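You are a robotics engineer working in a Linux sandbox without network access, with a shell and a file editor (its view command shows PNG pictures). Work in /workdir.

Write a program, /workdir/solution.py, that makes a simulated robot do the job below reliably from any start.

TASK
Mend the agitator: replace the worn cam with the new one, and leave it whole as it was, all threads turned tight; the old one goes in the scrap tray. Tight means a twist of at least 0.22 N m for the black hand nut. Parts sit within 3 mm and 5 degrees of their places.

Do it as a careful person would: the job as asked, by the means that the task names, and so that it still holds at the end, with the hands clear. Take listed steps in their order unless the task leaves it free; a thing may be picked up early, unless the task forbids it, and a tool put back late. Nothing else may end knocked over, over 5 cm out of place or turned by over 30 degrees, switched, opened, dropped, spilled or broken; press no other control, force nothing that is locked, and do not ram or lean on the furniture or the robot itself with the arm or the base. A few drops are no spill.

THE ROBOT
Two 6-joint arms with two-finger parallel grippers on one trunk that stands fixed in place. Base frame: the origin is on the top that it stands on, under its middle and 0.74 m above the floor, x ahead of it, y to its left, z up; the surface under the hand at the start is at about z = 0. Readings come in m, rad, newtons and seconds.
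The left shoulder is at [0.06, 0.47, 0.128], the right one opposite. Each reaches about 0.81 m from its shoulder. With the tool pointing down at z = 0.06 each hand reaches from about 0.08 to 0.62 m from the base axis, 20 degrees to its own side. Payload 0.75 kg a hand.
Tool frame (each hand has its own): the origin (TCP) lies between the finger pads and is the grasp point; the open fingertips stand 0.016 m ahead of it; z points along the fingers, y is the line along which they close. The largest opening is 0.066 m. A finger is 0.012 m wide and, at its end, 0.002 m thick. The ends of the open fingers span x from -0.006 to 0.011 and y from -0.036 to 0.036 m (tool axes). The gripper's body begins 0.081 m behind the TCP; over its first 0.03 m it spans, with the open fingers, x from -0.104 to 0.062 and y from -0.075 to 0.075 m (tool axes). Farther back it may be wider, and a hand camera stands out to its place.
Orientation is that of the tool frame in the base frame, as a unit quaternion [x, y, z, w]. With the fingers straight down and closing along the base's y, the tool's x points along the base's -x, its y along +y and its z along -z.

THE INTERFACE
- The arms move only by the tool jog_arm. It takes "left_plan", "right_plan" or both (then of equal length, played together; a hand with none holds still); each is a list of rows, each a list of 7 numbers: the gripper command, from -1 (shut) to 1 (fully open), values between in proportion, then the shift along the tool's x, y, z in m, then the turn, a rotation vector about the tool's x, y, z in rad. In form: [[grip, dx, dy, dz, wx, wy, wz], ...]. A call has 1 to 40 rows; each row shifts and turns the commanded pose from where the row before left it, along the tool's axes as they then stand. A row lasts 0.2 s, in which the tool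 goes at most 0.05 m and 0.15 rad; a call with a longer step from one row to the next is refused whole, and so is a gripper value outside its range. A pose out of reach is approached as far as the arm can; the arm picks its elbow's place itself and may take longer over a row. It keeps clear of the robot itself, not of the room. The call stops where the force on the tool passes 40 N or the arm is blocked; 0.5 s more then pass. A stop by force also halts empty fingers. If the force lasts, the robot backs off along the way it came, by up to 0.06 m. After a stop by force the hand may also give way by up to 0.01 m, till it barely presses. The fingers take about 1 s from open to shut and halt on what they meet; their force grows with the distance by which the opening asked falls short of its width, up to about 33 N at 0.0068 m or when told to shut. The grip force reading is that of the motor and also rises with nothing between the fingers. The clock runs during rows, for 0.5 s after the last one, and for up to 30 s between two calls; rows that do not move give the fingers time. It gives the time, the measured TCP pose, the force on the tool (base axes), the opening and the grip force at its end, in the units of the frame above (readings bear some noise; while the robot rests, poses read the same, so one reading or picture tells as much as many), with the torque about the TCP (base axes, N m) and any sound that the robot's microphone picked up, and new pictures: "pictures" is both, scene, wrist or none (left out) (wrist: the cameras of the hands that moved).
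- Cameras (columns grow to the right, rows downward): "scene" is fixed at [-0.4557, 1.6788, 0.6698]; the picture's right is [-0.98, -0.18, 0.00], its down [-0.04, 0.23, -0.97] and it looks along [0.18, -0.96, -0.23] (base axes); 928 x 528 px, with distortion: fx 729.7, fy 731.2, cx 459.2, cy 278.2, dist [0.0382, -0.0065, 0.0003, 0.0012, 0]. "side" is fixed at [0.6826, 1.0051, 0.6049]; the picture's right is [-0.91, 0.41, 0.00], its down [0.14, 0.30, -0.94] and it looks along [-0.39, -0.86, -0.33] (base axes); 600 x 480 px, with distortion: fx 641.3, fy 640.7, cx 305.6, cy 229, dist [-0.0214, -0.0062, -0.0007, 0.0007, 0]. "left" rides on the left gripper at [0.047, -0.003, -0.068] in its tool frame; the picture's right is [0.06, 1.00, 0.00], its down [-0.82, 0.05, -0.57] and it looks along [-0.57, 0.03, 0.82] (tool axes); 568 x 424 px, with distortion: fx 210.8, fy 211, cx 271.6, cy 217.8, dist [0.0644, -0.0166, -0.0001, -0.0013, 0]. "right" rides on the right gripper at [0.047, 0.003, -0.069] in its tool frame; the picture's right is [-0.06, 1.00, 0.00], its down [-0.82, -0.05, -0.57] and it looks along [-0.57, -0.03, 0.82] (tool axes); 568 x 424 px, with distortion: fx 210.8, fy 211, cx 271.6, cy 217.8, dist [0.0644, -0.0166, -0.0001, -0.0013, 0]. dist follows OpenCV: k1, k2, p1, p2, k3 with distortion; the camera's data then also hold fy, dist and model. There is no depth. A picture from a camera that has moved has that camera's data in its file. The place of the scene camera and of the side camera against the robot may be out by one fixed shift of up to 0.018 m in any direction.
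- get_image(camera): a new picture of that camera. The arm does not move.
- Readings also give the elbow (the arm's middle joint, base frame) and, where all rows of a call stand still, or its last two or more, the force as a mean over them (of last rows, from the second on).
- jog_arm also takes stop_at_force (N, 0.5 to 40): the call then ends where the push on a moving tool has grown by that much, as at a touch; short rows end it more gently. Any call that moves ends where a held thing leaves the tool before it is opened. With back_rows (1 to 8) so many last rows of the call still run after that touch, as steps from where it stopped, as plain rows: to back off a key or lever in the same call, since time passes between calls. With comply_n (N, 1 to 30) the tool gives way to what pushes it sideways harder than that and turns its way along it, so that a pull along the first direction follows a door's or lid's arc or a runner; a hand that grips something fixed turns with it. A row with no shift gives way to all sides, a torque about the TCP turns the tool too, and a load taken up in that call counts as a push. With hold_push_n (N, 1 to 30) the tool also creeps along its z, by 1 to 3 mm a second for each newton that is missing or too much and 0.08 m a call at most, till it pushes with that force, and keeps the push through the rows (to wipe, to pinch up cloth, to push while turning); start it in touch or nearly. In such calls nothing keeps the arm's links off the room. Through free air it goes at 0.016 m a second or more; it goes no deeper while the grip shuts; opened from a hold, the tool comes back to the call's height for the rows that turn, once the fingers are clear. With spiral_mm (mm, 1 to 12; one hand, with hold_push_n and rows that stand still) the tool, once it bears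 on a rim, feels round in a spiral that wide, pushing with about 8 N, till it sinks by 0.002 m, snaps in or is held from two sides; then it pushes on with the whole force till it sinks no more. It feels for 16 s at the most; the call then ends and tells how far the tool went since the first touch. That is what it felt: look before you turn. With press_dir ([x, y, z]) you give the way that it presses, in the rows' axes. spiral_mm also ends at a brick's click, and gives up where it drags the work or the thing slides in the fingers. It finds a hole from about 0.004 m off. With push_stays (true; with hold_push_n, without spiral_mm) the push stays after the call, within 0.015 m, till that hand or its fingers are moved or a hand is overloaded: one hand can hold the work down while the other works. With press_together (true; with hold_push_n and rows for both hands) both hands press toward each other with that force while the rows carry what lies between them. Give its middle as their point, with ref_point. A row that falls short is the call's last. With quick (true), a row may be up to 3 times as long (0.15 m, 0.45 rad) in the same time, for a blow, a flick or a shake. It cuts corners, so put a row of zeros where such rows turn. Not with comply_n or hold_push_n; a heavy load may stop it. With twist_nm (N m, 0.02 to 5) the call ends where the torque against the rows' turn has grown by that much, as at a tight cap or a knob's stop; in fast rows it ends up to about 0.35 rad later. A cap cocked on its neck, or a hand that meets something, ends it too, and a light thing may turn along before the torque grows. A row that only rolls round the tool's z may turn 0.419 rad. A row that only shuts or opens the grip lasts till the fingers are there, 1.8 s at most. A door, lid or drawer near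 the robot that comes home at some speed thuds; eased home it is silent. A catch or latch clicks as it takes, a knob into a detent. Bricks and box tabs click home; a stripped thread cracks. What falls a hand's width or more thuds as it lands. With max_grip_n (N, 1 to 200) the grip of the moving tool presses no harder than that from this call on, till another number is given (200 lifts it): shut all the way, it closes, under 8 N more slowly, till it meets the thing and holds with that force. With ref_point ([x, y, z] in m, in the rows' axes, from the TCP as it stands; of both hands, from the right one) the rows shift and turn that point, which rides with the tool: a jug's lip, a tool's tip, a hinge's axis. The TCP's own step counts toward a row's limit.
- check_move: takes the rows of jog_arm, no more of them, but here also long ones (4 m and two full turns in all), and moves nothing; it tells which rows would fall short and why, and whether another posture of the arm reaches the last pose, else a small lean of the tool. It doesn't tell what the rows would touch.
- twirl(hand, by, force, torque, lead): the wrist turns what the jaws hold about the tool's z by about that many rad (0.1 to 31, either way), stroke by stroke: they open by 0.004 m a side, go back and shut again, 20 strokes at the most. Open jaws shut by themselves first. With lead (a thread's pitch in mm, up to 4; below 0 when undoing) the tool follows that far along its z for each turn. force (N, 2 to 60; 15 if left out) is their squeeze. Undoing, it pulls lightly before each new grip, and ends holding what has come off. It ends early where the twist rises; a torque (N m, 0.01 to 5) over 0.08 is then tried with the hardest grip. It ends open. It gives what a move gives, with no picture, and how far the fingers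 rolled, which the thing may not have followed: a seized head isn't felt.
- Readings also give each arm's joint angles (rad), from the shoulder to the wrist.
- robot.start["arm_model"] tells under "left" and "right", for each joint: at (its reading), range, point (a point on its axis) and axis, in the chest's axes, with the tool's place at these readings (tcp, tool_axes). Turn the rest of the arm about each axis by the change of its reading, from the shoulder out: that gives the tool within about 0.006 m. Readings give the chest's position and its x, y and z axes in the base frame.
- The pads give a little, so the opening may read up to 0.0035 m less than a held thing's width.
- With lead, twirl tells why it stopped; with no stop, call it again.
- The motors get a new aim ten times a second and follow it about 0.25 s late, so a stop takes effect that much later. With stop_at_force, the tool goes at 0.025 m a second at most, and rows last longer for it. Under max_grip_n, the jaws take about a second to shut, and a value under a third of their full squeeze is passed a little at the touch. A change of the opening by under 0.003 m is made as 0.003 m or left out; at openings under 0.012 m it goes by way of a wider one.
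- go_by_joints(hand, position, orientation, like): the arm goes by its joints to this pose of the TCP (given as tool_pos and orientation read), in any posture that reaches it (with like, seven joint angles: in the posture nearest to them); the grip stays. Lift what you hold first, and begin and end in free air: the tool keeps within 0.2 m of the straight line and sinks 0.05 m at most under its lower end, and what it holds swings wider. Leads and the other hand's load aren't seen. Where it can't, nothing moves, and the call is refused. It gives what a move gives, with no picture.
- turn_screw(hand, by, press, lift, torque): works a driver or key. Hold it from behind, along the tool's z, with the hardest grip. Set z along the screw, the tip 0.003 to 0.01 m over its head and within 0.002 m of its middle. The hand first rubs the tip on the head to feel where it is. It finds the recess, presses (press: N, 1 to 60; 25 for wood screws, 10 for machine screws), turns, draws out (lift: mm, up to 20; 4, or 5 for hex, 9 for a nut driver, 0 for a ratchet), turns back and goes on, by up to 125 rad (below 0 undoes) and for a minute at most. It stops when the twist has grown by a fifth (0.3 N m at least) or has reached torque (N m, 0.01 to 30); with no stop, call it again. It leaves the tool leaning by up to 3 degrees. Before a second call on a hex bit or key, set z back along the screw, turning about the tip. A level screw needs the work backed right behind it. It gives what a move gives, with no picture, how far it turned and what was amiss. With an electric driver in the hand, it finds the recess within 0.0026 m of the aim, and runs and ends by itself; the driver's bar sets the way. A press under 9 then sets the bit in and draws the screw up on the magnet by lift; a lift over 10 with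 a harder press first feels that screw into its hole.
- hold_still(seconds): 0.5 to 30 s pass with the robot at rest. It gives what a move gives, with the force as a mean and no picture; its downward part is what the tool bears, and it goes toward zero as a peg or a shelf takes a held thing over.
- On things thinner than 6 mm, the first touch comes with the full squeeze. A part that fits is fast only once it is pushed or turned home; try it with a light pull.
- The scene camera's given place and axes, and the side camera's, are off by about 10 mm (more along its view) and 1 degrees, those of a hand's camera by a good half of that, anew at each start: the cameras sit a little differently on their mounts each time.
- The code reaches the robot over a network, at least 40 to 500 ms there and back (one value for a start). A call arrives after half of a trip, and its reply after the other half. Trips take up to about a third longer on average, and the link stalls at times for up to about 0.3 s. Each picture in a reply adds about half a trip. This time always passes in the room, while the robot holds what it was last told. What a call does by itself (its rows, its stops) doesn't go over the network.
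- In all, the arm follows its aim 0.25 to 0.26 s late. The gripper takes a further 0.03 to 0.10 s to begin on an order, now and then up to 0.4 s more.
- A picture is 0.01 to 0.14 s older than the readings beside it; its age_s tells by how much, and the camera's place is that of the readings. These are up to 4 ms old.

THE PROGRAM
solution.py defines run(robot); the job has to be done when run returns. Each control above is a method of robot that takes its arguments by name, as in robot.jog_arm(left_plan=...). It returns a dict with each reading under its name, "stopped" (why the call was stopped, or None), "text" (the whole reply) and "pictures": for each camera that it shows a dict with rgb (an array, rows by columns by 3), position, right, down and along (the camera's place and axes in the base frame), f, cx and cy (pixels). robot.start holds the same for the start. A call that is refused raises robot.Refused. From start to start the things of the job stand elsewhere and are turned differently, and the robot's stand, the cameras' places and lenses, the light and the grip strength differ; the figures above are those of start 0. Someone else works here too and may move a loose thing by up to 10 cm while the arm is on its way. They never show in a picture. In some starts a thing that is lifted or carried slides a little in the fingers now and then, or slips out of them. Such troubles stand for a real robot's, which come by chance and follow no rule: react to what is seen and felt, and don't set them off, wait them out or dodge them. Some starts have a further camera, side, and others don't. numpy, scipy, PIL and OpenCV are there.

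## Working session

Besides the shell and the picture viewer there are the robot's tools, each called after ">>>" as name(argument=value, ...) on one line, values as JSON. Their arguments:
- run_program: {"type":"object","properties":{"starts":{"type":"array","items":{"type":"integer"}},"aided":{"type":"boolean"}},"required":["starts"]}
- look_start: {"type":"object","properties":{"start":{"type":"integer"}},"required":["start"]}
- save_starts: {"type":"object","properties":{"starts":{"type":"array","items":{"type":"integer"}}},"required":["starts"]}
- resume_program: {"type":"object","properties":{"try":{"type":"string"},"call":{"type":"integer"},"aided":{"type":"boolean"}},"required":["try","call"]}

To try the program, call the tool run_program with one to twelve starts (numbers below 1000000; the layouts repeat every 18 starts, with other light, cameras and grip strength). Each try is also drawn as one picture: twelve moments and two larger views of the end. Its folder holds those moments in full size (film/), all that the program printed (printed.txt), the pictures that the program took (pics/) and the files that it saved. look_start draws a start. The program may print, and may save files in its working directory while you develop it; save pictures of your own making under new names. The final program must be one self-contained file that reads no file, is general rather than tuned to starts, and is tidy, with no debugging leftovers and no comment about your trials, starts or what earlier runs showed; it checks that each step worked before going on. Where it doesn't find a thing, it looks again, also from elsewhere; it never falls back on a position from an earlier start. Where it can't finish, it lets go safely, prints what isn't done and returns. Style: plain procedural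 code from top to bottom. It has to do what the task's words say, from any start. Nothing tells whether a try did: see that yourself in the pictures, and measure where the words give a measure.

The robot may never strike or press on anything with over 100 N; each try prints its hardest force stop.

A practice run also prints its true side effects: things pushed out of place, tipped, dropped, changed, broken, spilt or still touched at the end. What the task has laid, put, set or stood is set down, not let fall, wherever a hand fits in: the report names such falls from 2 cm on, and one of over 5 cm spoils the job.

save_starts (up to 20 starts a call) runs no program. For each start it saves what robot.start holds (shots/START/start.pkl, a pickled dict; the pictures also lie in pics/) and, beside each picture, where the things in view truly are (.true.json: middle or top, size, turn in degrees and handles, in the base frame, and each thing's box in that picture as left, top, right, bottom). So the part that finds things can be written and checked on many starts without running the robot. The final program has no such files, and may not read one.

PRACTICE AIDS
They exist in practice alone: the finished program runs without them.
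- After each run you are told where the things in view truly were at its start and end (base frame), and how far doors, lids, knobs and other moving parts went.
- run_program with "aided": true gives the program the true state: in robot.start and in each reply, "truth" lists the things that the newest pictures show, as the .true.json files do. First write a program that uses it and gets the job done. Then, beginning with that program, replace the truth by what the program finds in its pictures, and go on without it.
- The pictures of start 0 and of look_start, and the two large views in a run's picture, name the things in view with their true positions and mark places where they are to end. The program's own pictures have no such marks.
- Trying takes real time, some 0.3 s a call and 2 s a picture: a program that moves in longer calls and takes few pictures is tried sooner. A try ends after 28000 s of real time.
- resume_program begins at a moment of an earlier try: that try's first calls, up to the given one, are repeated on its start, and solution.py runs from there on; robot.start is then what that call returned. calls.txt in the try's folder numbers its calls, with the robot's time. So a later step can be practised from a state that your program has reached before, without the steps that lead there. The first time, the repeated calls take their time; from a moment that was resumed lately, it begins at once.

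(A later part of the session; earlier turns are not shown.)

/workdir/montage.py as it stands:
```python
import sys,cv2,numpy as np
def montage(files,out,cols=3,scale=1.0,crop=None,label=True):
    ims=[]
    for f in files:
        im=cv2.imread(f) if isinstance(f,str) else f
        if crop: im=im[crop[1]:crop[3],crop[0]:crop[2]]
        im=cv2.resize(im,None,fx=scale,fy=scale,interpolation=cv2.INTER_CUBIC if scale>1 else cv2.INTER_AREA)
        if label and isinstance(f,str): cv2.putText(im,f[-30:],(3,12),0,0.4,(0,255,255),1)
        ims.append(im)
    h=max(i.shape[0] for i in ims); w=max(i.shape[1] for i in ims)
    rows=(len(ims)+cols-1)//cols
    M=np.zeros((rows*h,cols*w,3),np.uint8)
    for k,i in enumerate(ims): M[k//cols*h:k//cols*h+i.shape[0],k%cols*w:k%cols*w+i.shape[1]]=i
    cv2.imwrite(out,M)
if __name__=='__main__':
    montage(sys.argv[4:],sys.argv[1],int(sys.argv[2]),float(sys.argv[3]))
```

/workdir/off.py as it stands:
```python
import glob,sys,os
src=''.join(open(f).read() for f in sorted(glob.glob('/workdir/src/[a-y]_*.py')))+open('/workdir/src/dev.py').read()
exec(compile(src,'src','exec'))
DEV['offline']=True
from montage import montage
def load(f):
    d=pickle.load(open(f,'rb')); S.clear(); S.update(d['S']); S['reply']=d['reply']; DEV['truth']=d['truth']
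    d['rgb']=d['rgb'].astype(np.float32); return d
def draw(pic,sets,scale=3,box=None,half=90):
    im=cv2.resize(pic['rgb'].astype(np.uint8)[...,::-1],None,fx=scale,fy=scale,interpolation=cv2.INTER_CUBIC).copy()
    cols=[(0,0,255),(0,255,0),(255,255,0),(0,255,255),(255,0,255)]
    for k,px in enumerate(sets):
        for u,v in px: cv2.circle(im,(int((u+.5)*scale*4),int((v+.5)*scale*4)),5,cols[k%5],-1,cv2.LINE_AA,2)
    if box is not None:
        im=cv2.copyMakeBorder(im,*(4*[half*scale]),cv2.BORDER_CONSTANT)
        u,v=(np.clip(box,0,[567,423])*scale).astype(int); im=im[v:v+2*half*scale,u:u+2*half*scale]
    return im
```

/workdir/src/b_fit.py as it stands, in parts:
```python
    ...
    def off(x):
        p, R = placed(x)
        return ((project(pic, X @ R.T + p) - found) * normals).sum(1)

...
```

```bash
cd /workdir && python3 - <<'E'
exec(open('/workdir/off.py').read())
ims=[]
for s in (4,5,11,13,7):
    ims+=[load(f'runs/017_start{s}/p{k:03d}.pkl')['rgb'].astype(np.uint8)[...,::-1] for k in (6,16)]
ims+=[load(f'runs/017_start3/p{k:03d}.pkl')['rgb'].astype(np.uint8)[...,::-1] for k in (1,2)]
montage(ims,'v/a.png',4,0.8)
E
```

```text
(no output)
```

View /workdir/v/a.png

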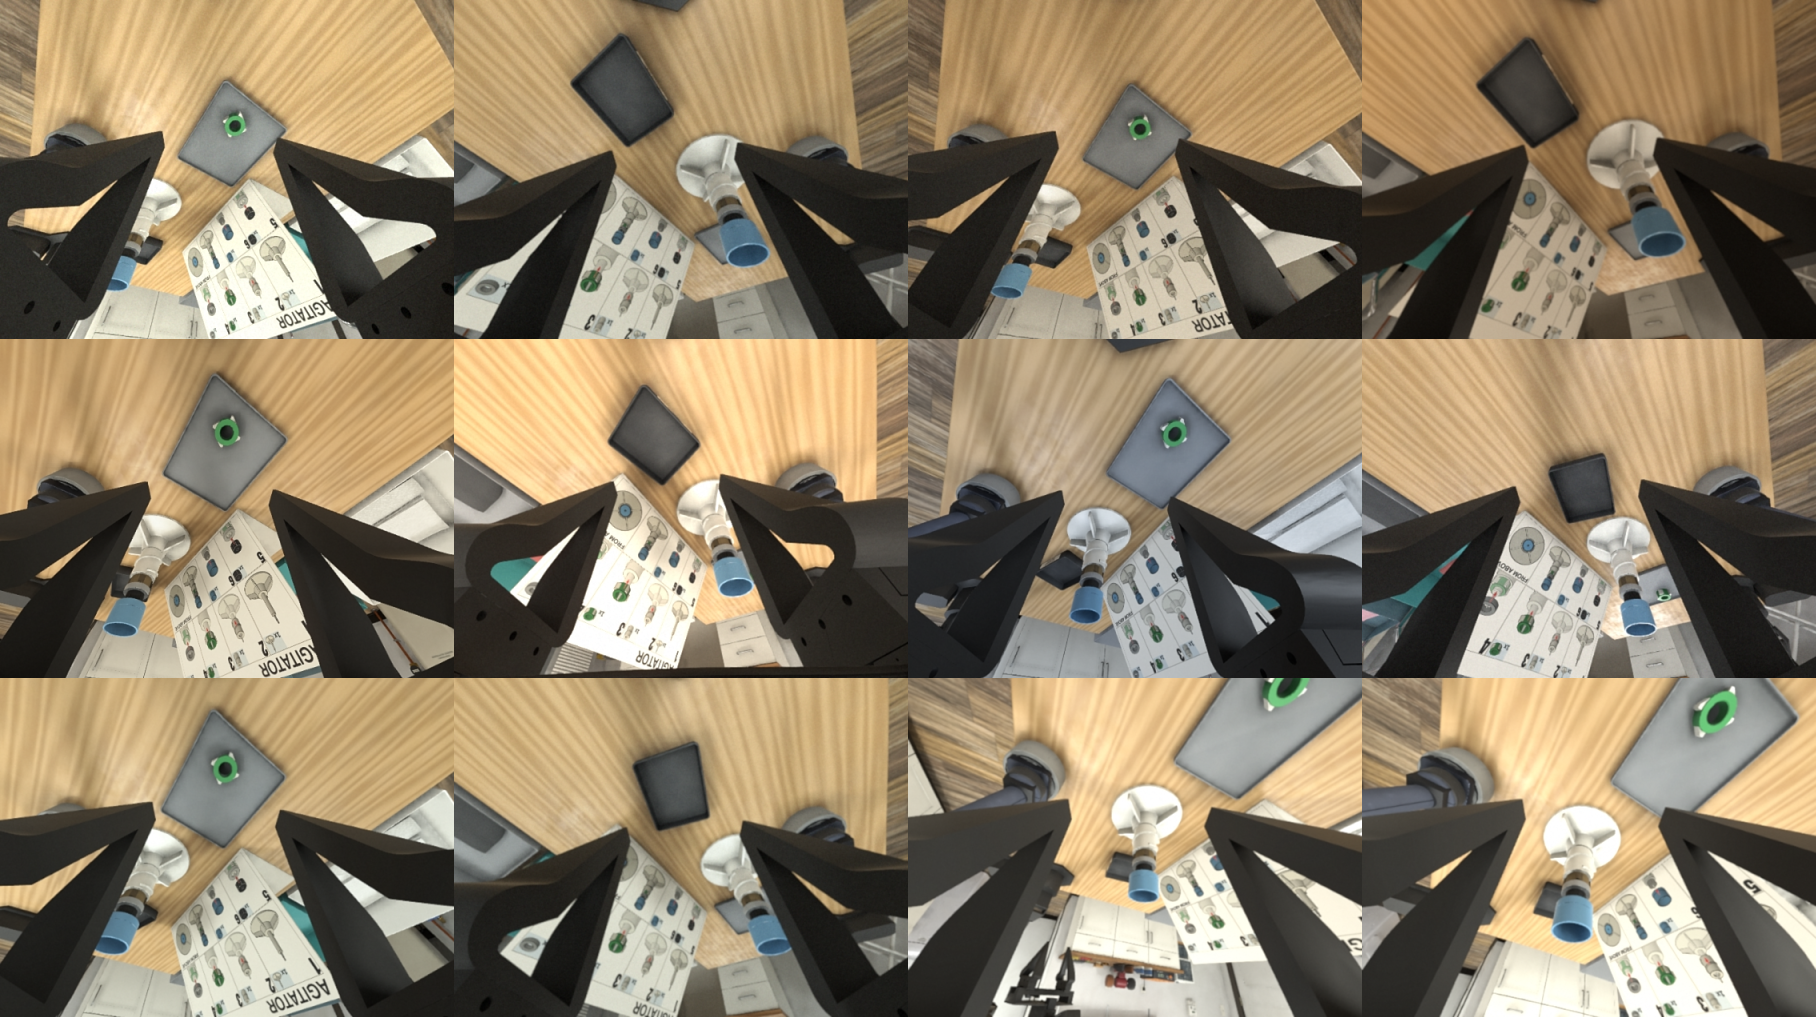

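```bash
cd /workdir && cat runs/017_start3/dbg.txt | head -60
```

```text
[4 7s] mount left [-14.96  42.56  54.07] [ 25.65 -12.35  28.08] 0.085 66
[9 12s] mount left [ -1.5  -19.62  20.28] [ -1.62 -10.77 -13.2 ] 0.124 112
[14 18s] mount left [-3.7  33.68 42.93] [ 18.61 -11.68  19.02] 0.352 92
[16 21s] arm left [  0.    -0.56  -4.47 -15.31  12.19  -0.17] [-0.01  0.03] at [241.88  54.12] worst 0.204
```

```bash
cd /workdir && cat src/a_base.py
```

```text
"""Mend the agitator: strip it down to the worn cam, fit the new cam and build it up again.

Everything is measured with the hand cameras. Their mounts are found from the outline of the
fingers, and the joints' errors from a few views of the agitator. Lengths are in metres.
"""
import cv2
import numpy as np
from scipy.ndimage import map_coordinates
from scipy.optimize import least_squares
from scipy.spatial.transform import Rotation

HANDS = ('left', 'right')
OTHER = {'left': 'right', 'right': 'left'}
SIDE = {'left': 1.0, 'right': -1.0}
UP = np.array([0.0, 0.0, 1.0])
DOWN = np.diag([-1.0, 1.0, -1.0])
TIP = 0.019
OPENING = 0.066

# Three straight edges of a finger's outline, as pairs of points in tool axes, for a shut hand.
FINGER_EDGES = np.array([[[8.80, 2.41, 15.5], [17.00, 20.46, -25.6]],
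                         [[6.99, -0.16, 17.0], [-5.44, 0.30, 16.8]],
                         [[-2.21, 0.29, 14.0], [-25.31, 6.71, -48.9]]]) / 1000

# Round things as (radius, foot, top, bore), at their heights in the whole agitator.
DISC = (0.09, 0.0, 0.0033, 0.0)
AUGER = (0.026, 0.055, 0.125, 0.0)
POST = (0.0117, 0.125, 0.155, 0.0)
POST_TOP = (0.0096, 0.155, 0.157, 0.0)
THREAD = (0.004, 0.157, 0.176, 0.0)
PIN = (0.0031, 0.176, 0.191, 0.0)
PARTS = {
    'worn cam': (0.021, 0.125, 0.147, 0.0121),
    'new cam': (0.021, 0.125, 0.147, 0.0121),
    'ring': (0.024, 0.147, 0.159, 0.0121),
    'nut': (0.017, 0.159, 0.180, 0.0041),
    'cap': (0.028, 0.181, 0.221, 0.0255),
}
STUD_TOP = 0.192
PITCH = 0.00125

S = {}


# ---------------------------------------------------------------- small geometry

def rot(vector):
    return Rotation.from_rotvec(vector).as_matrix()


def rotvec(matrix):
    return Rotation.from_matrix(matrix).as_rotvec()


def unit(v):
    v = np.asarray(v, float)
    return v / np.maximum(np.linalg.norm(v, axis=-1, keepdims=True), 1e-12)


def wrap(angle, period=2 * np.pi):
    return (angle + period / 2) % period - period / 2


def heading(angle):
    return np.array([np.cos(angle), np.sin(angle), 0.0])


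def at_height(point, z):
    return np.array([point[0], point[1], z])


def turn_between(a, b):
    """The smallest rotation that takes direction a to direction b."""
    axis = np.cross(a, b)
    return rot(unit(axis) * np.arctan2(np.linalg.norm(axis), np.dot(a, b)))


def tool_axes(yaw, tilt=0.0):
    """Fingers down, camera looking toward yaw; tilt swings the fingers out that way."""
    return rot(UP * yaw) @ rot([0.0, -tilt, 0.0]) @ DOWN


def yaw_of(axes):
    return np.arctan2(-axes[0, 1], axes[1, 1])


# ---------------------------------------------------------------- the arms

def shoulder(hand):
    return np.array(S['model'][hand]['point'][1]) + S['chest']


def bearing(hand, point):
    d = np.asarray(point)[:2] - shoulder(hand)[:2]
    return np.arctan2(d[1], d[0])


def forward(hand, q):
    """Tool position, tool axes and Jacobian at the six joint angles q."""
    model = S['model'][hand]
    turn, shift, axes, points = np.eye(3), np.zeros(3), [], []
    for angle, i in zip(q, (0, 1, 3, 4, 5, 6)):
        axis, point = turn @ unit(model['axis'][i]), turn @ model['point'][i] + shift
        step = rot(axis * (angle - model['at'][i]))
        turn, shift = step @ turn, step @ (shift - point) + point
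        axes.append(axis)
        points.append(point)
    tcp = turn @ model['tcp'] + shift
    axes = np.array(axes)
    jacobian = np.vstack([np.cross(axes, tcp - np.array(points)).T, axes.T])
    return tcp + S['chest'], turn @ np.array(model['tool_axes']).T, jacobian


def joints(hand):
    return np.delete(S['reply'][hand + '_joint angles'], 2)


def inverse(hand, position, axes):
    q = joints(hand)
    for _ in range(30):
        p, R, J = forward(hand, q)
        miss = np.r_[position - p, rotvec(axes @ R.T)]
        if np.linalg.norm(miss) < 2e-4:
            break
        step = J.T @ np.linalg.solve(J @ J.T + 1e-4 * np.eye(6), miss)
        q = q + step * min(1.0, 0.3 / np.abs(step).max())
        q[2] = max(q[2], 0.3)
    return q


def arm_error(jacobian, error):
    """Shift and turn from the read pose to the true one: joint offsets, and sag with the lever."""
    offsets = error[:6].copy()
    offsets[1] += error[6] * (jacobian[2, 1] + 0.5)
    offsets[2] += error[7] * (jacobian[2, 2] + 0.3)
    twist = jacobian @ offsets
    return twist[:3], rot(twist[3:])


def read_pose(hand):
    reply = S['reply']
    return np.array(reply[hand + '_tool_pos']), Rotation.from_quat(reply[hand + '_orientation']).as_matrix()


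def pose(hand):
    """Where the tool truly is."""
    p, R = read_pose(hand)
    shift, turn = arm_error(forward(hand, joints(hand))[2], S['error'][hand])
    return p + shift, turn @ R


def as_read(hand, position, axes):
    """What the readings will say when the tool is truly at this pose."""
    p, R = position, axes
    for _ in range(2):
        shift, turn = arm_error(forward(hand, inverse(hand, p, R))[2], S['error'][hand])
        p, R = position - shift, turn.T @ axes
    return p, R


def stretch(hand, position, axes):
    """Distance from the shoulder to the wrist; the arm is straight at 0.606."""
    return np.linalg.norm(position - 0.2 * axes[:, 2] - shoulder(hand))


def tilt_to_reach(hand, position, yaw):
    for tilt in np.radians(np.arange(0, 60, 2)):
        if stretch(hand, position, tool_axes(yaw, tilt)) < 0.583:
            break
    return tilt


def call(name, **arguments):
    reply = getattr(S['robot'], name)(**arguments)
    if 'left_tool_pos' in reply:
        S['reply'] = reply
    dev_call(name, arguments, reply)  # dev
    return reply


def jog(hand, rows, **options):
    rows = [[S['grip'][hand]] + [float(v) for v in row] for row in rows]
    for i in range(0, len(rows), 40):
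        reply = call('jog_arm', **{hand + '_plan': rows[i:i + 40]}, **options)
        if reply['stopped']:
            break
    return reply


def rows_between(start, end, step=0.03, least=1):
    (p0, R0), (p1, R1) = start, end
    turn = rotvec(R0.T @ R1)
    n = int(max(least, np.ceil(np.linalg.norm(p1 - p0) / step), np.ceil(np.linalg.norm(turn) / 0.14)))
    return [np.r_[(R0 @ rot(turn * i / n)).T @ (p1 - p0), turn] / n for i in range(n)]


def move(hand, *poses, step=0.03, **options):
    """Go through true poses in straight lines."""
    rows, last = [], read_pose(hand)
    for position, axes in poses:
        aim = as_read(hand, np.asarray(position, float), axes)
        rows += rows_between(last, aim, step)
        last = aim
    return jog(hand, rows, **options)


def shift(hand, vector, step=0.02, **options):
    p, R = pose(hand)
    return move(hand, (p + vector, R), step=step, **options)


def settle(hand, position, axes, within=0.0006, tries=5, back=UP):
    """Come to a true pose in spite of the joints' friction.

    Each try backs off and returns with the remaining error added, so that every joint always
    arrives from the same side, and from the side that a further move against back needs.
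    """
    for attempt in range(tries):
        p, R = pose(hand)
        miss = position - p
        across = miss - back * (miss @ back)
        twist = rotvec(axes @ R.T)
        if attempt and np.linalg.norm(across) < within and abs(miss @ back) < 2.5 * within \
                and np.linalg.norm(twist) < 15 * within:
            return True
        q = joints(hand)
        p0, R0, J = forward(hand, q)
        away = J.T @ np.linalg.solve(J @ J.T + 1e-4 * np.eye(6), np.r_[0.012 * back, 0, 0, 0])
        least = np.array([0.016, 0.0, 0.05, 0.02, 0.03, 0.03])
        sense = np.where(np.abs(away) > 0.4 * least, np.sign(away), [1, 1, -1, 1, 1, 1])
        away = np.where(np.abs(away) > least, away, sense * least)
        if abs(away[1]) < 0.04:
            away[1] = 0.04 if away[1] > 0.025 else -0.04
        p1, R1, _ = forward(hand, q + away)
        end = p0 + miss, rot(twist) @ R0
        near = end[0] + 0.25 * (p1 - p0), rot(0.25 * rotvec(R1 @ R0.T)) @ end[1]
        far = p1 + miss, rot(twist) @ R1
        rows = rows_between((p0, R0), far, least=2) + rows_between(far, near, least=2)
        jog(hand, rows + rows_between(near, end, least=2) + [np.zeros(6)])
    return False


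def set_grip(hand, width, force=None):
    """Open the fingers to a width, or shut them (width 0) with a force."""
    S['grip'][hand] = float(np.clip(2 * width / OPENING - 1, -1, 1))
    options = {} if force is None else {'max_grip_n': force}
    jog(hand, [np.zeros(6)], **options)
    return grip_width(hand)


def grip_width(hand):
    return S['reply'][hand + '_grip_width']


# ---------------------------------------------------------------- the hand cameras

def project(pic, points):
    X = (points - pic['eye']) @ pic['axes']
    depth = np.maximum(X[..., 2], 1e-4)
    x, y = X[..., 0] / depth, X[..., 1] / depth
    k1, k2, p1, p2, k3 = pic['dist']
    r2 = np.minimum(x * x + y * y, 3.6)
    k = 1 + r2 * (k1 + r2 * (k2 + r2 * k3))
    return np.stack([pic['f'] * (x * k + 2 * p1 * x * y + p2 * (r2 + 2 * x * x)) + pic['cx'],
                     pic['fy'] * (y * k + p1 * (r2 + 2 * y * y) + 2 * p2 * x * y) + pic['cy']], -1)


def rays(pic, pixels):
    pixels = np.asarray(pixels, float)
    x = xd = (pixels[..., 0] - pic['cx']) / pic['f']
    y = yd = (pixels[..., 1] - pic['cy']) / pic['fy']
    k1, k2, p1, p2, k3 = pic['dist']
    for _ in range(8):
        r2 = np.minimum(x * x + y * y, 3.6)
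        k = 1 + r2 * (k1 + r2 * (k2 + r2 * k3))
        x, y = (xd - 2 * p1 * x * y - p2 * (r2 + 2 * x * x)) / k, (yd - p1 * (r2 + 2 * y * y) - 2 * p2 * x * y) / k
    return unit(np.stack([x, y, np.ones_like(x)], -1) @ pic['axes'].T)


def on_plane(pic, pixels, z):
    d = rays(pic, pixels)
    return pic['eye'] + d * (z - pic['eye'][2]) / np.minimum(d[..., 2:], -1e-3)


def given_camera(raw):
    u, _, vt = np.linalg.svd(np.array([raw['right'], raw['down'], raw['along']]).T)
    return np.array(raw['position']), u @ vt


def aim_picture(pic, error=None):
    """Set the picture's true tool and camera pose from the readings and the calibration."""
    hand = pic['hand']
    shift, turn = arm_error(pic['jacobian'], S['error'][hand] if error is None else error)
    p, R = pic['read'][0] + shift, turn @ pic['read'][1]
    pic['tool'] = p, R
    pic['eye'], pic['axes'] = p + R @ S['mount'][hand][0], R @ S['mount'][hand][1]
    return pic


def take_in(hand, raw):
    eye, axes = given_camera(raw)
    offset, turn = S['given mount'][hand]
    R = axes @ turn.T
    pic = {key: raw[key] for key in ('f', 'cx', 'cy')}
    pic.update(hand=hand, fy=raw.get('fy', raw['f']), dist=raw.get('dist', np.zeros(5)),
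               rgb=raw['rgb'].astype(np.float32), width=grip_width(hand), read=(eye - R @ offset, R),
               jacobian=forward(hand, joints(hand))[2])
    return aim_picture(pic)


def photo(hand):
    pic = take_in(hand, call('get_image', camera=hand)['pictures'][hand])
    dev_photo(pic)  # dev
    return pic


def in_tool_axes(pic, mount):
    return dict(pic, eye=mount[0], axes=mount[1])


def finger_edge(width, edge, side, along):
    a, b = FINGER_EDGES[edge]
    return (a + np.outer(along, b - a) + [0, width / 2, 0]) * [1, side, 1]


def finger_mask(pic):
    """True where the hand's own fingers hide the view."""
    if 'fingers' not in pic:
        rows, columns = pic['rgb'].shape[:2]
        view = in_tool_axes(pic, S['mount'][pic['hand']])
        mask = np.zeros((rows, columns), np.uint8)
        for side in (-1, 1):
            rim = np.vstack([finger_edge(pic['width'], 0, side, np.linspace(1, 0, 6)),
                             finger_edge(pic['width'], 2, side, np.linspace(0, 1.15, 8))])
            rim = project(view, rim)
            far = columns / 2 + side * columns
            corners = [[rim[-1, 0], 2 * rows], [far, 2 * rows], [far, rim[0, 1] - 10]]
            cv2.fillPoly(mask, [np.vstack([rim, corners]).round().astype(np.int32)], 1)
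        pic['fingers'] = cv2.dilate(mask, np.ones((7, 7))) > 0
    return pic['fingers']


def edge_normals(pic, points, tangents, outward):
    pixels = project(pic, points)
    t = unit(project(pic, points + 1e-4 * tangents) - pixels)
    normals = np.stack([t[:, 1], -t[:, 0]], 1)
    inward = ((project(pic, points + 1e-4 * outward) - pixels) * normals).sum(1) < 0
    return pixels, np.where(inward[:, None], -normals, normals)


def find_edges(image, pixels, normals, reach):
    """Along each normal, where a grey image falls or a colour image changes most, and by how much."""
    s = np.arange(-reach - 1, reach + 1.01, 0.5)
    t = np.stack([-normals[:, 1], normals[:, 0]], 1)
    profile = 0
    for offset in (-1, 0, 1):
        P = (pixels + offset * t)[:, None] + s[None, :, None] * normals[:, None]
        profile = profile + sample(image, P) / 3
    fall, s = profile[:, :-4] - profile[:, 4:], s[2:-2]
    if image.ndim == 3:
        fall = np.linalg.norm(fall, axis=2) * 8 / np.sqrt(profile.mean((1, 2)) + 10)[:, None]
    k = np.clip(np.argmax(fall * (1 - 0.3 * (s / reach) ** 2), 1), 1, len(s) - 2)
    a, b, c = (fall[np.arange(len(k)), k + j] for j in (-1, 0, 1))
    place = s[k] + 0.5 * np.clip(0.5 * (a - c) / np.minimum(a - 2 * b + c, -1e-6), -1, 1)
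    return pixels + place[:, None] * normals, b


def sample(image, pixels):
    if image.ndim == 3:
        return np.stack([sample(image[..., i], pixels) for i in range(3)], -1)
    return map_coordinates(image, [pixels[..., 1], pixels[..., 0]], order=1, mode='nearest')


def inside(pic, pixels, margin=3):
    rows, columns = pic['rgb'].shape[:2]
    return ((pixels >= margin) & (pixels <= np.array([columns, rows]) - 1 - margin)).all(-1)


def lookup(image, pixels):
    ij = np.clip(np.round(pixels), 0, np.array(image.shape[1::-1]) - 1).astype(int)
    return image[ij[..., 1], ij[..., 0]]


def calibrate_mount(hand, pics):
    """Find where the camera truly sits on the hand from the outline of the open fingers."""
    offset, turn = S['given mount'][hand]
    darkness = [-100 * np.log(pic['rgb'].mean(2) + 15) for pic in pics]
    spread = np.array([0.005, 0.005, 0.006, 0.008, 0.008, 0.008])
    x = np.zeros(6)

    def mount(x):
        return offset + x[:3], rot(x[3:]) @ turn

    for reach in (30, 22, 14, 8, 4, 2):
        seen = []
        for pic, image in zip(pics, darkness):
            view = in_tool_axes(pic, mount(x))
            for side in (-1, 1):
                for edge, along in enumerate((np.linspace(0.08, 1, 22), np.linspace(0.25, 0.75, 5),
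                                              np.linspace(0.05, 1, 30))):
                    X = finger_edge(pic['width'], edge, side, along)
                    outward = np.array([1, 0, 0.3] if edge == 0 else [0, -side, 0])
                    pixels, normals = edge_normals(view, X, unit(X[-1] - X[0]), outward)
                    found, strength = find_edges(image, pixels, normals, reach)
                    good = (strength > 25) & inside(pic, found)
                    seen.append((X[good], found[good], normals[good]))
        X, found, normals = (np.vstack(column) for column in zip(*seen))

        def misfit(x):
            off = ((project(in_tool_axes(pics[0], mount(x)), X) - found) * normals).sum(1)
            return np.r_[off, 0.3 * x / spread]

        fit = least_squares(misfit, x, loss='cauchy', f_scale=max(0.3, reach / 6), x_scale=spread)
        x = fit.x
    S['mount'][hand] = mount(x)
    note('mount', hand, x[:3] * 1e3, np.degrees(x[3:]), np.median(np.abs(fit.fun)), len(X))  # dev
    return np.median(np.abs(fit.fun)) < 0.6


def begin(robot):
    start = robot.start
    S.clear()
    S.update(robot=robot, reply=start, model=start['arm_model'], chest=np.array(start['chest position']))
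    S.update({key: {} for key in ('grip', 'error', 'given mount', 'mount')})
    for hand in HANDS:
        p, R = read_pose(hand)
        eye, axes = given_camera(start['pictures'][hand])
        S['grip'][hand] = 1.0
        S['error'][hand] = np.zeros(8)
        S['given mount'][hand] = S['mount'][hand] = R.T @ (eye - p), R.T @ axes
```

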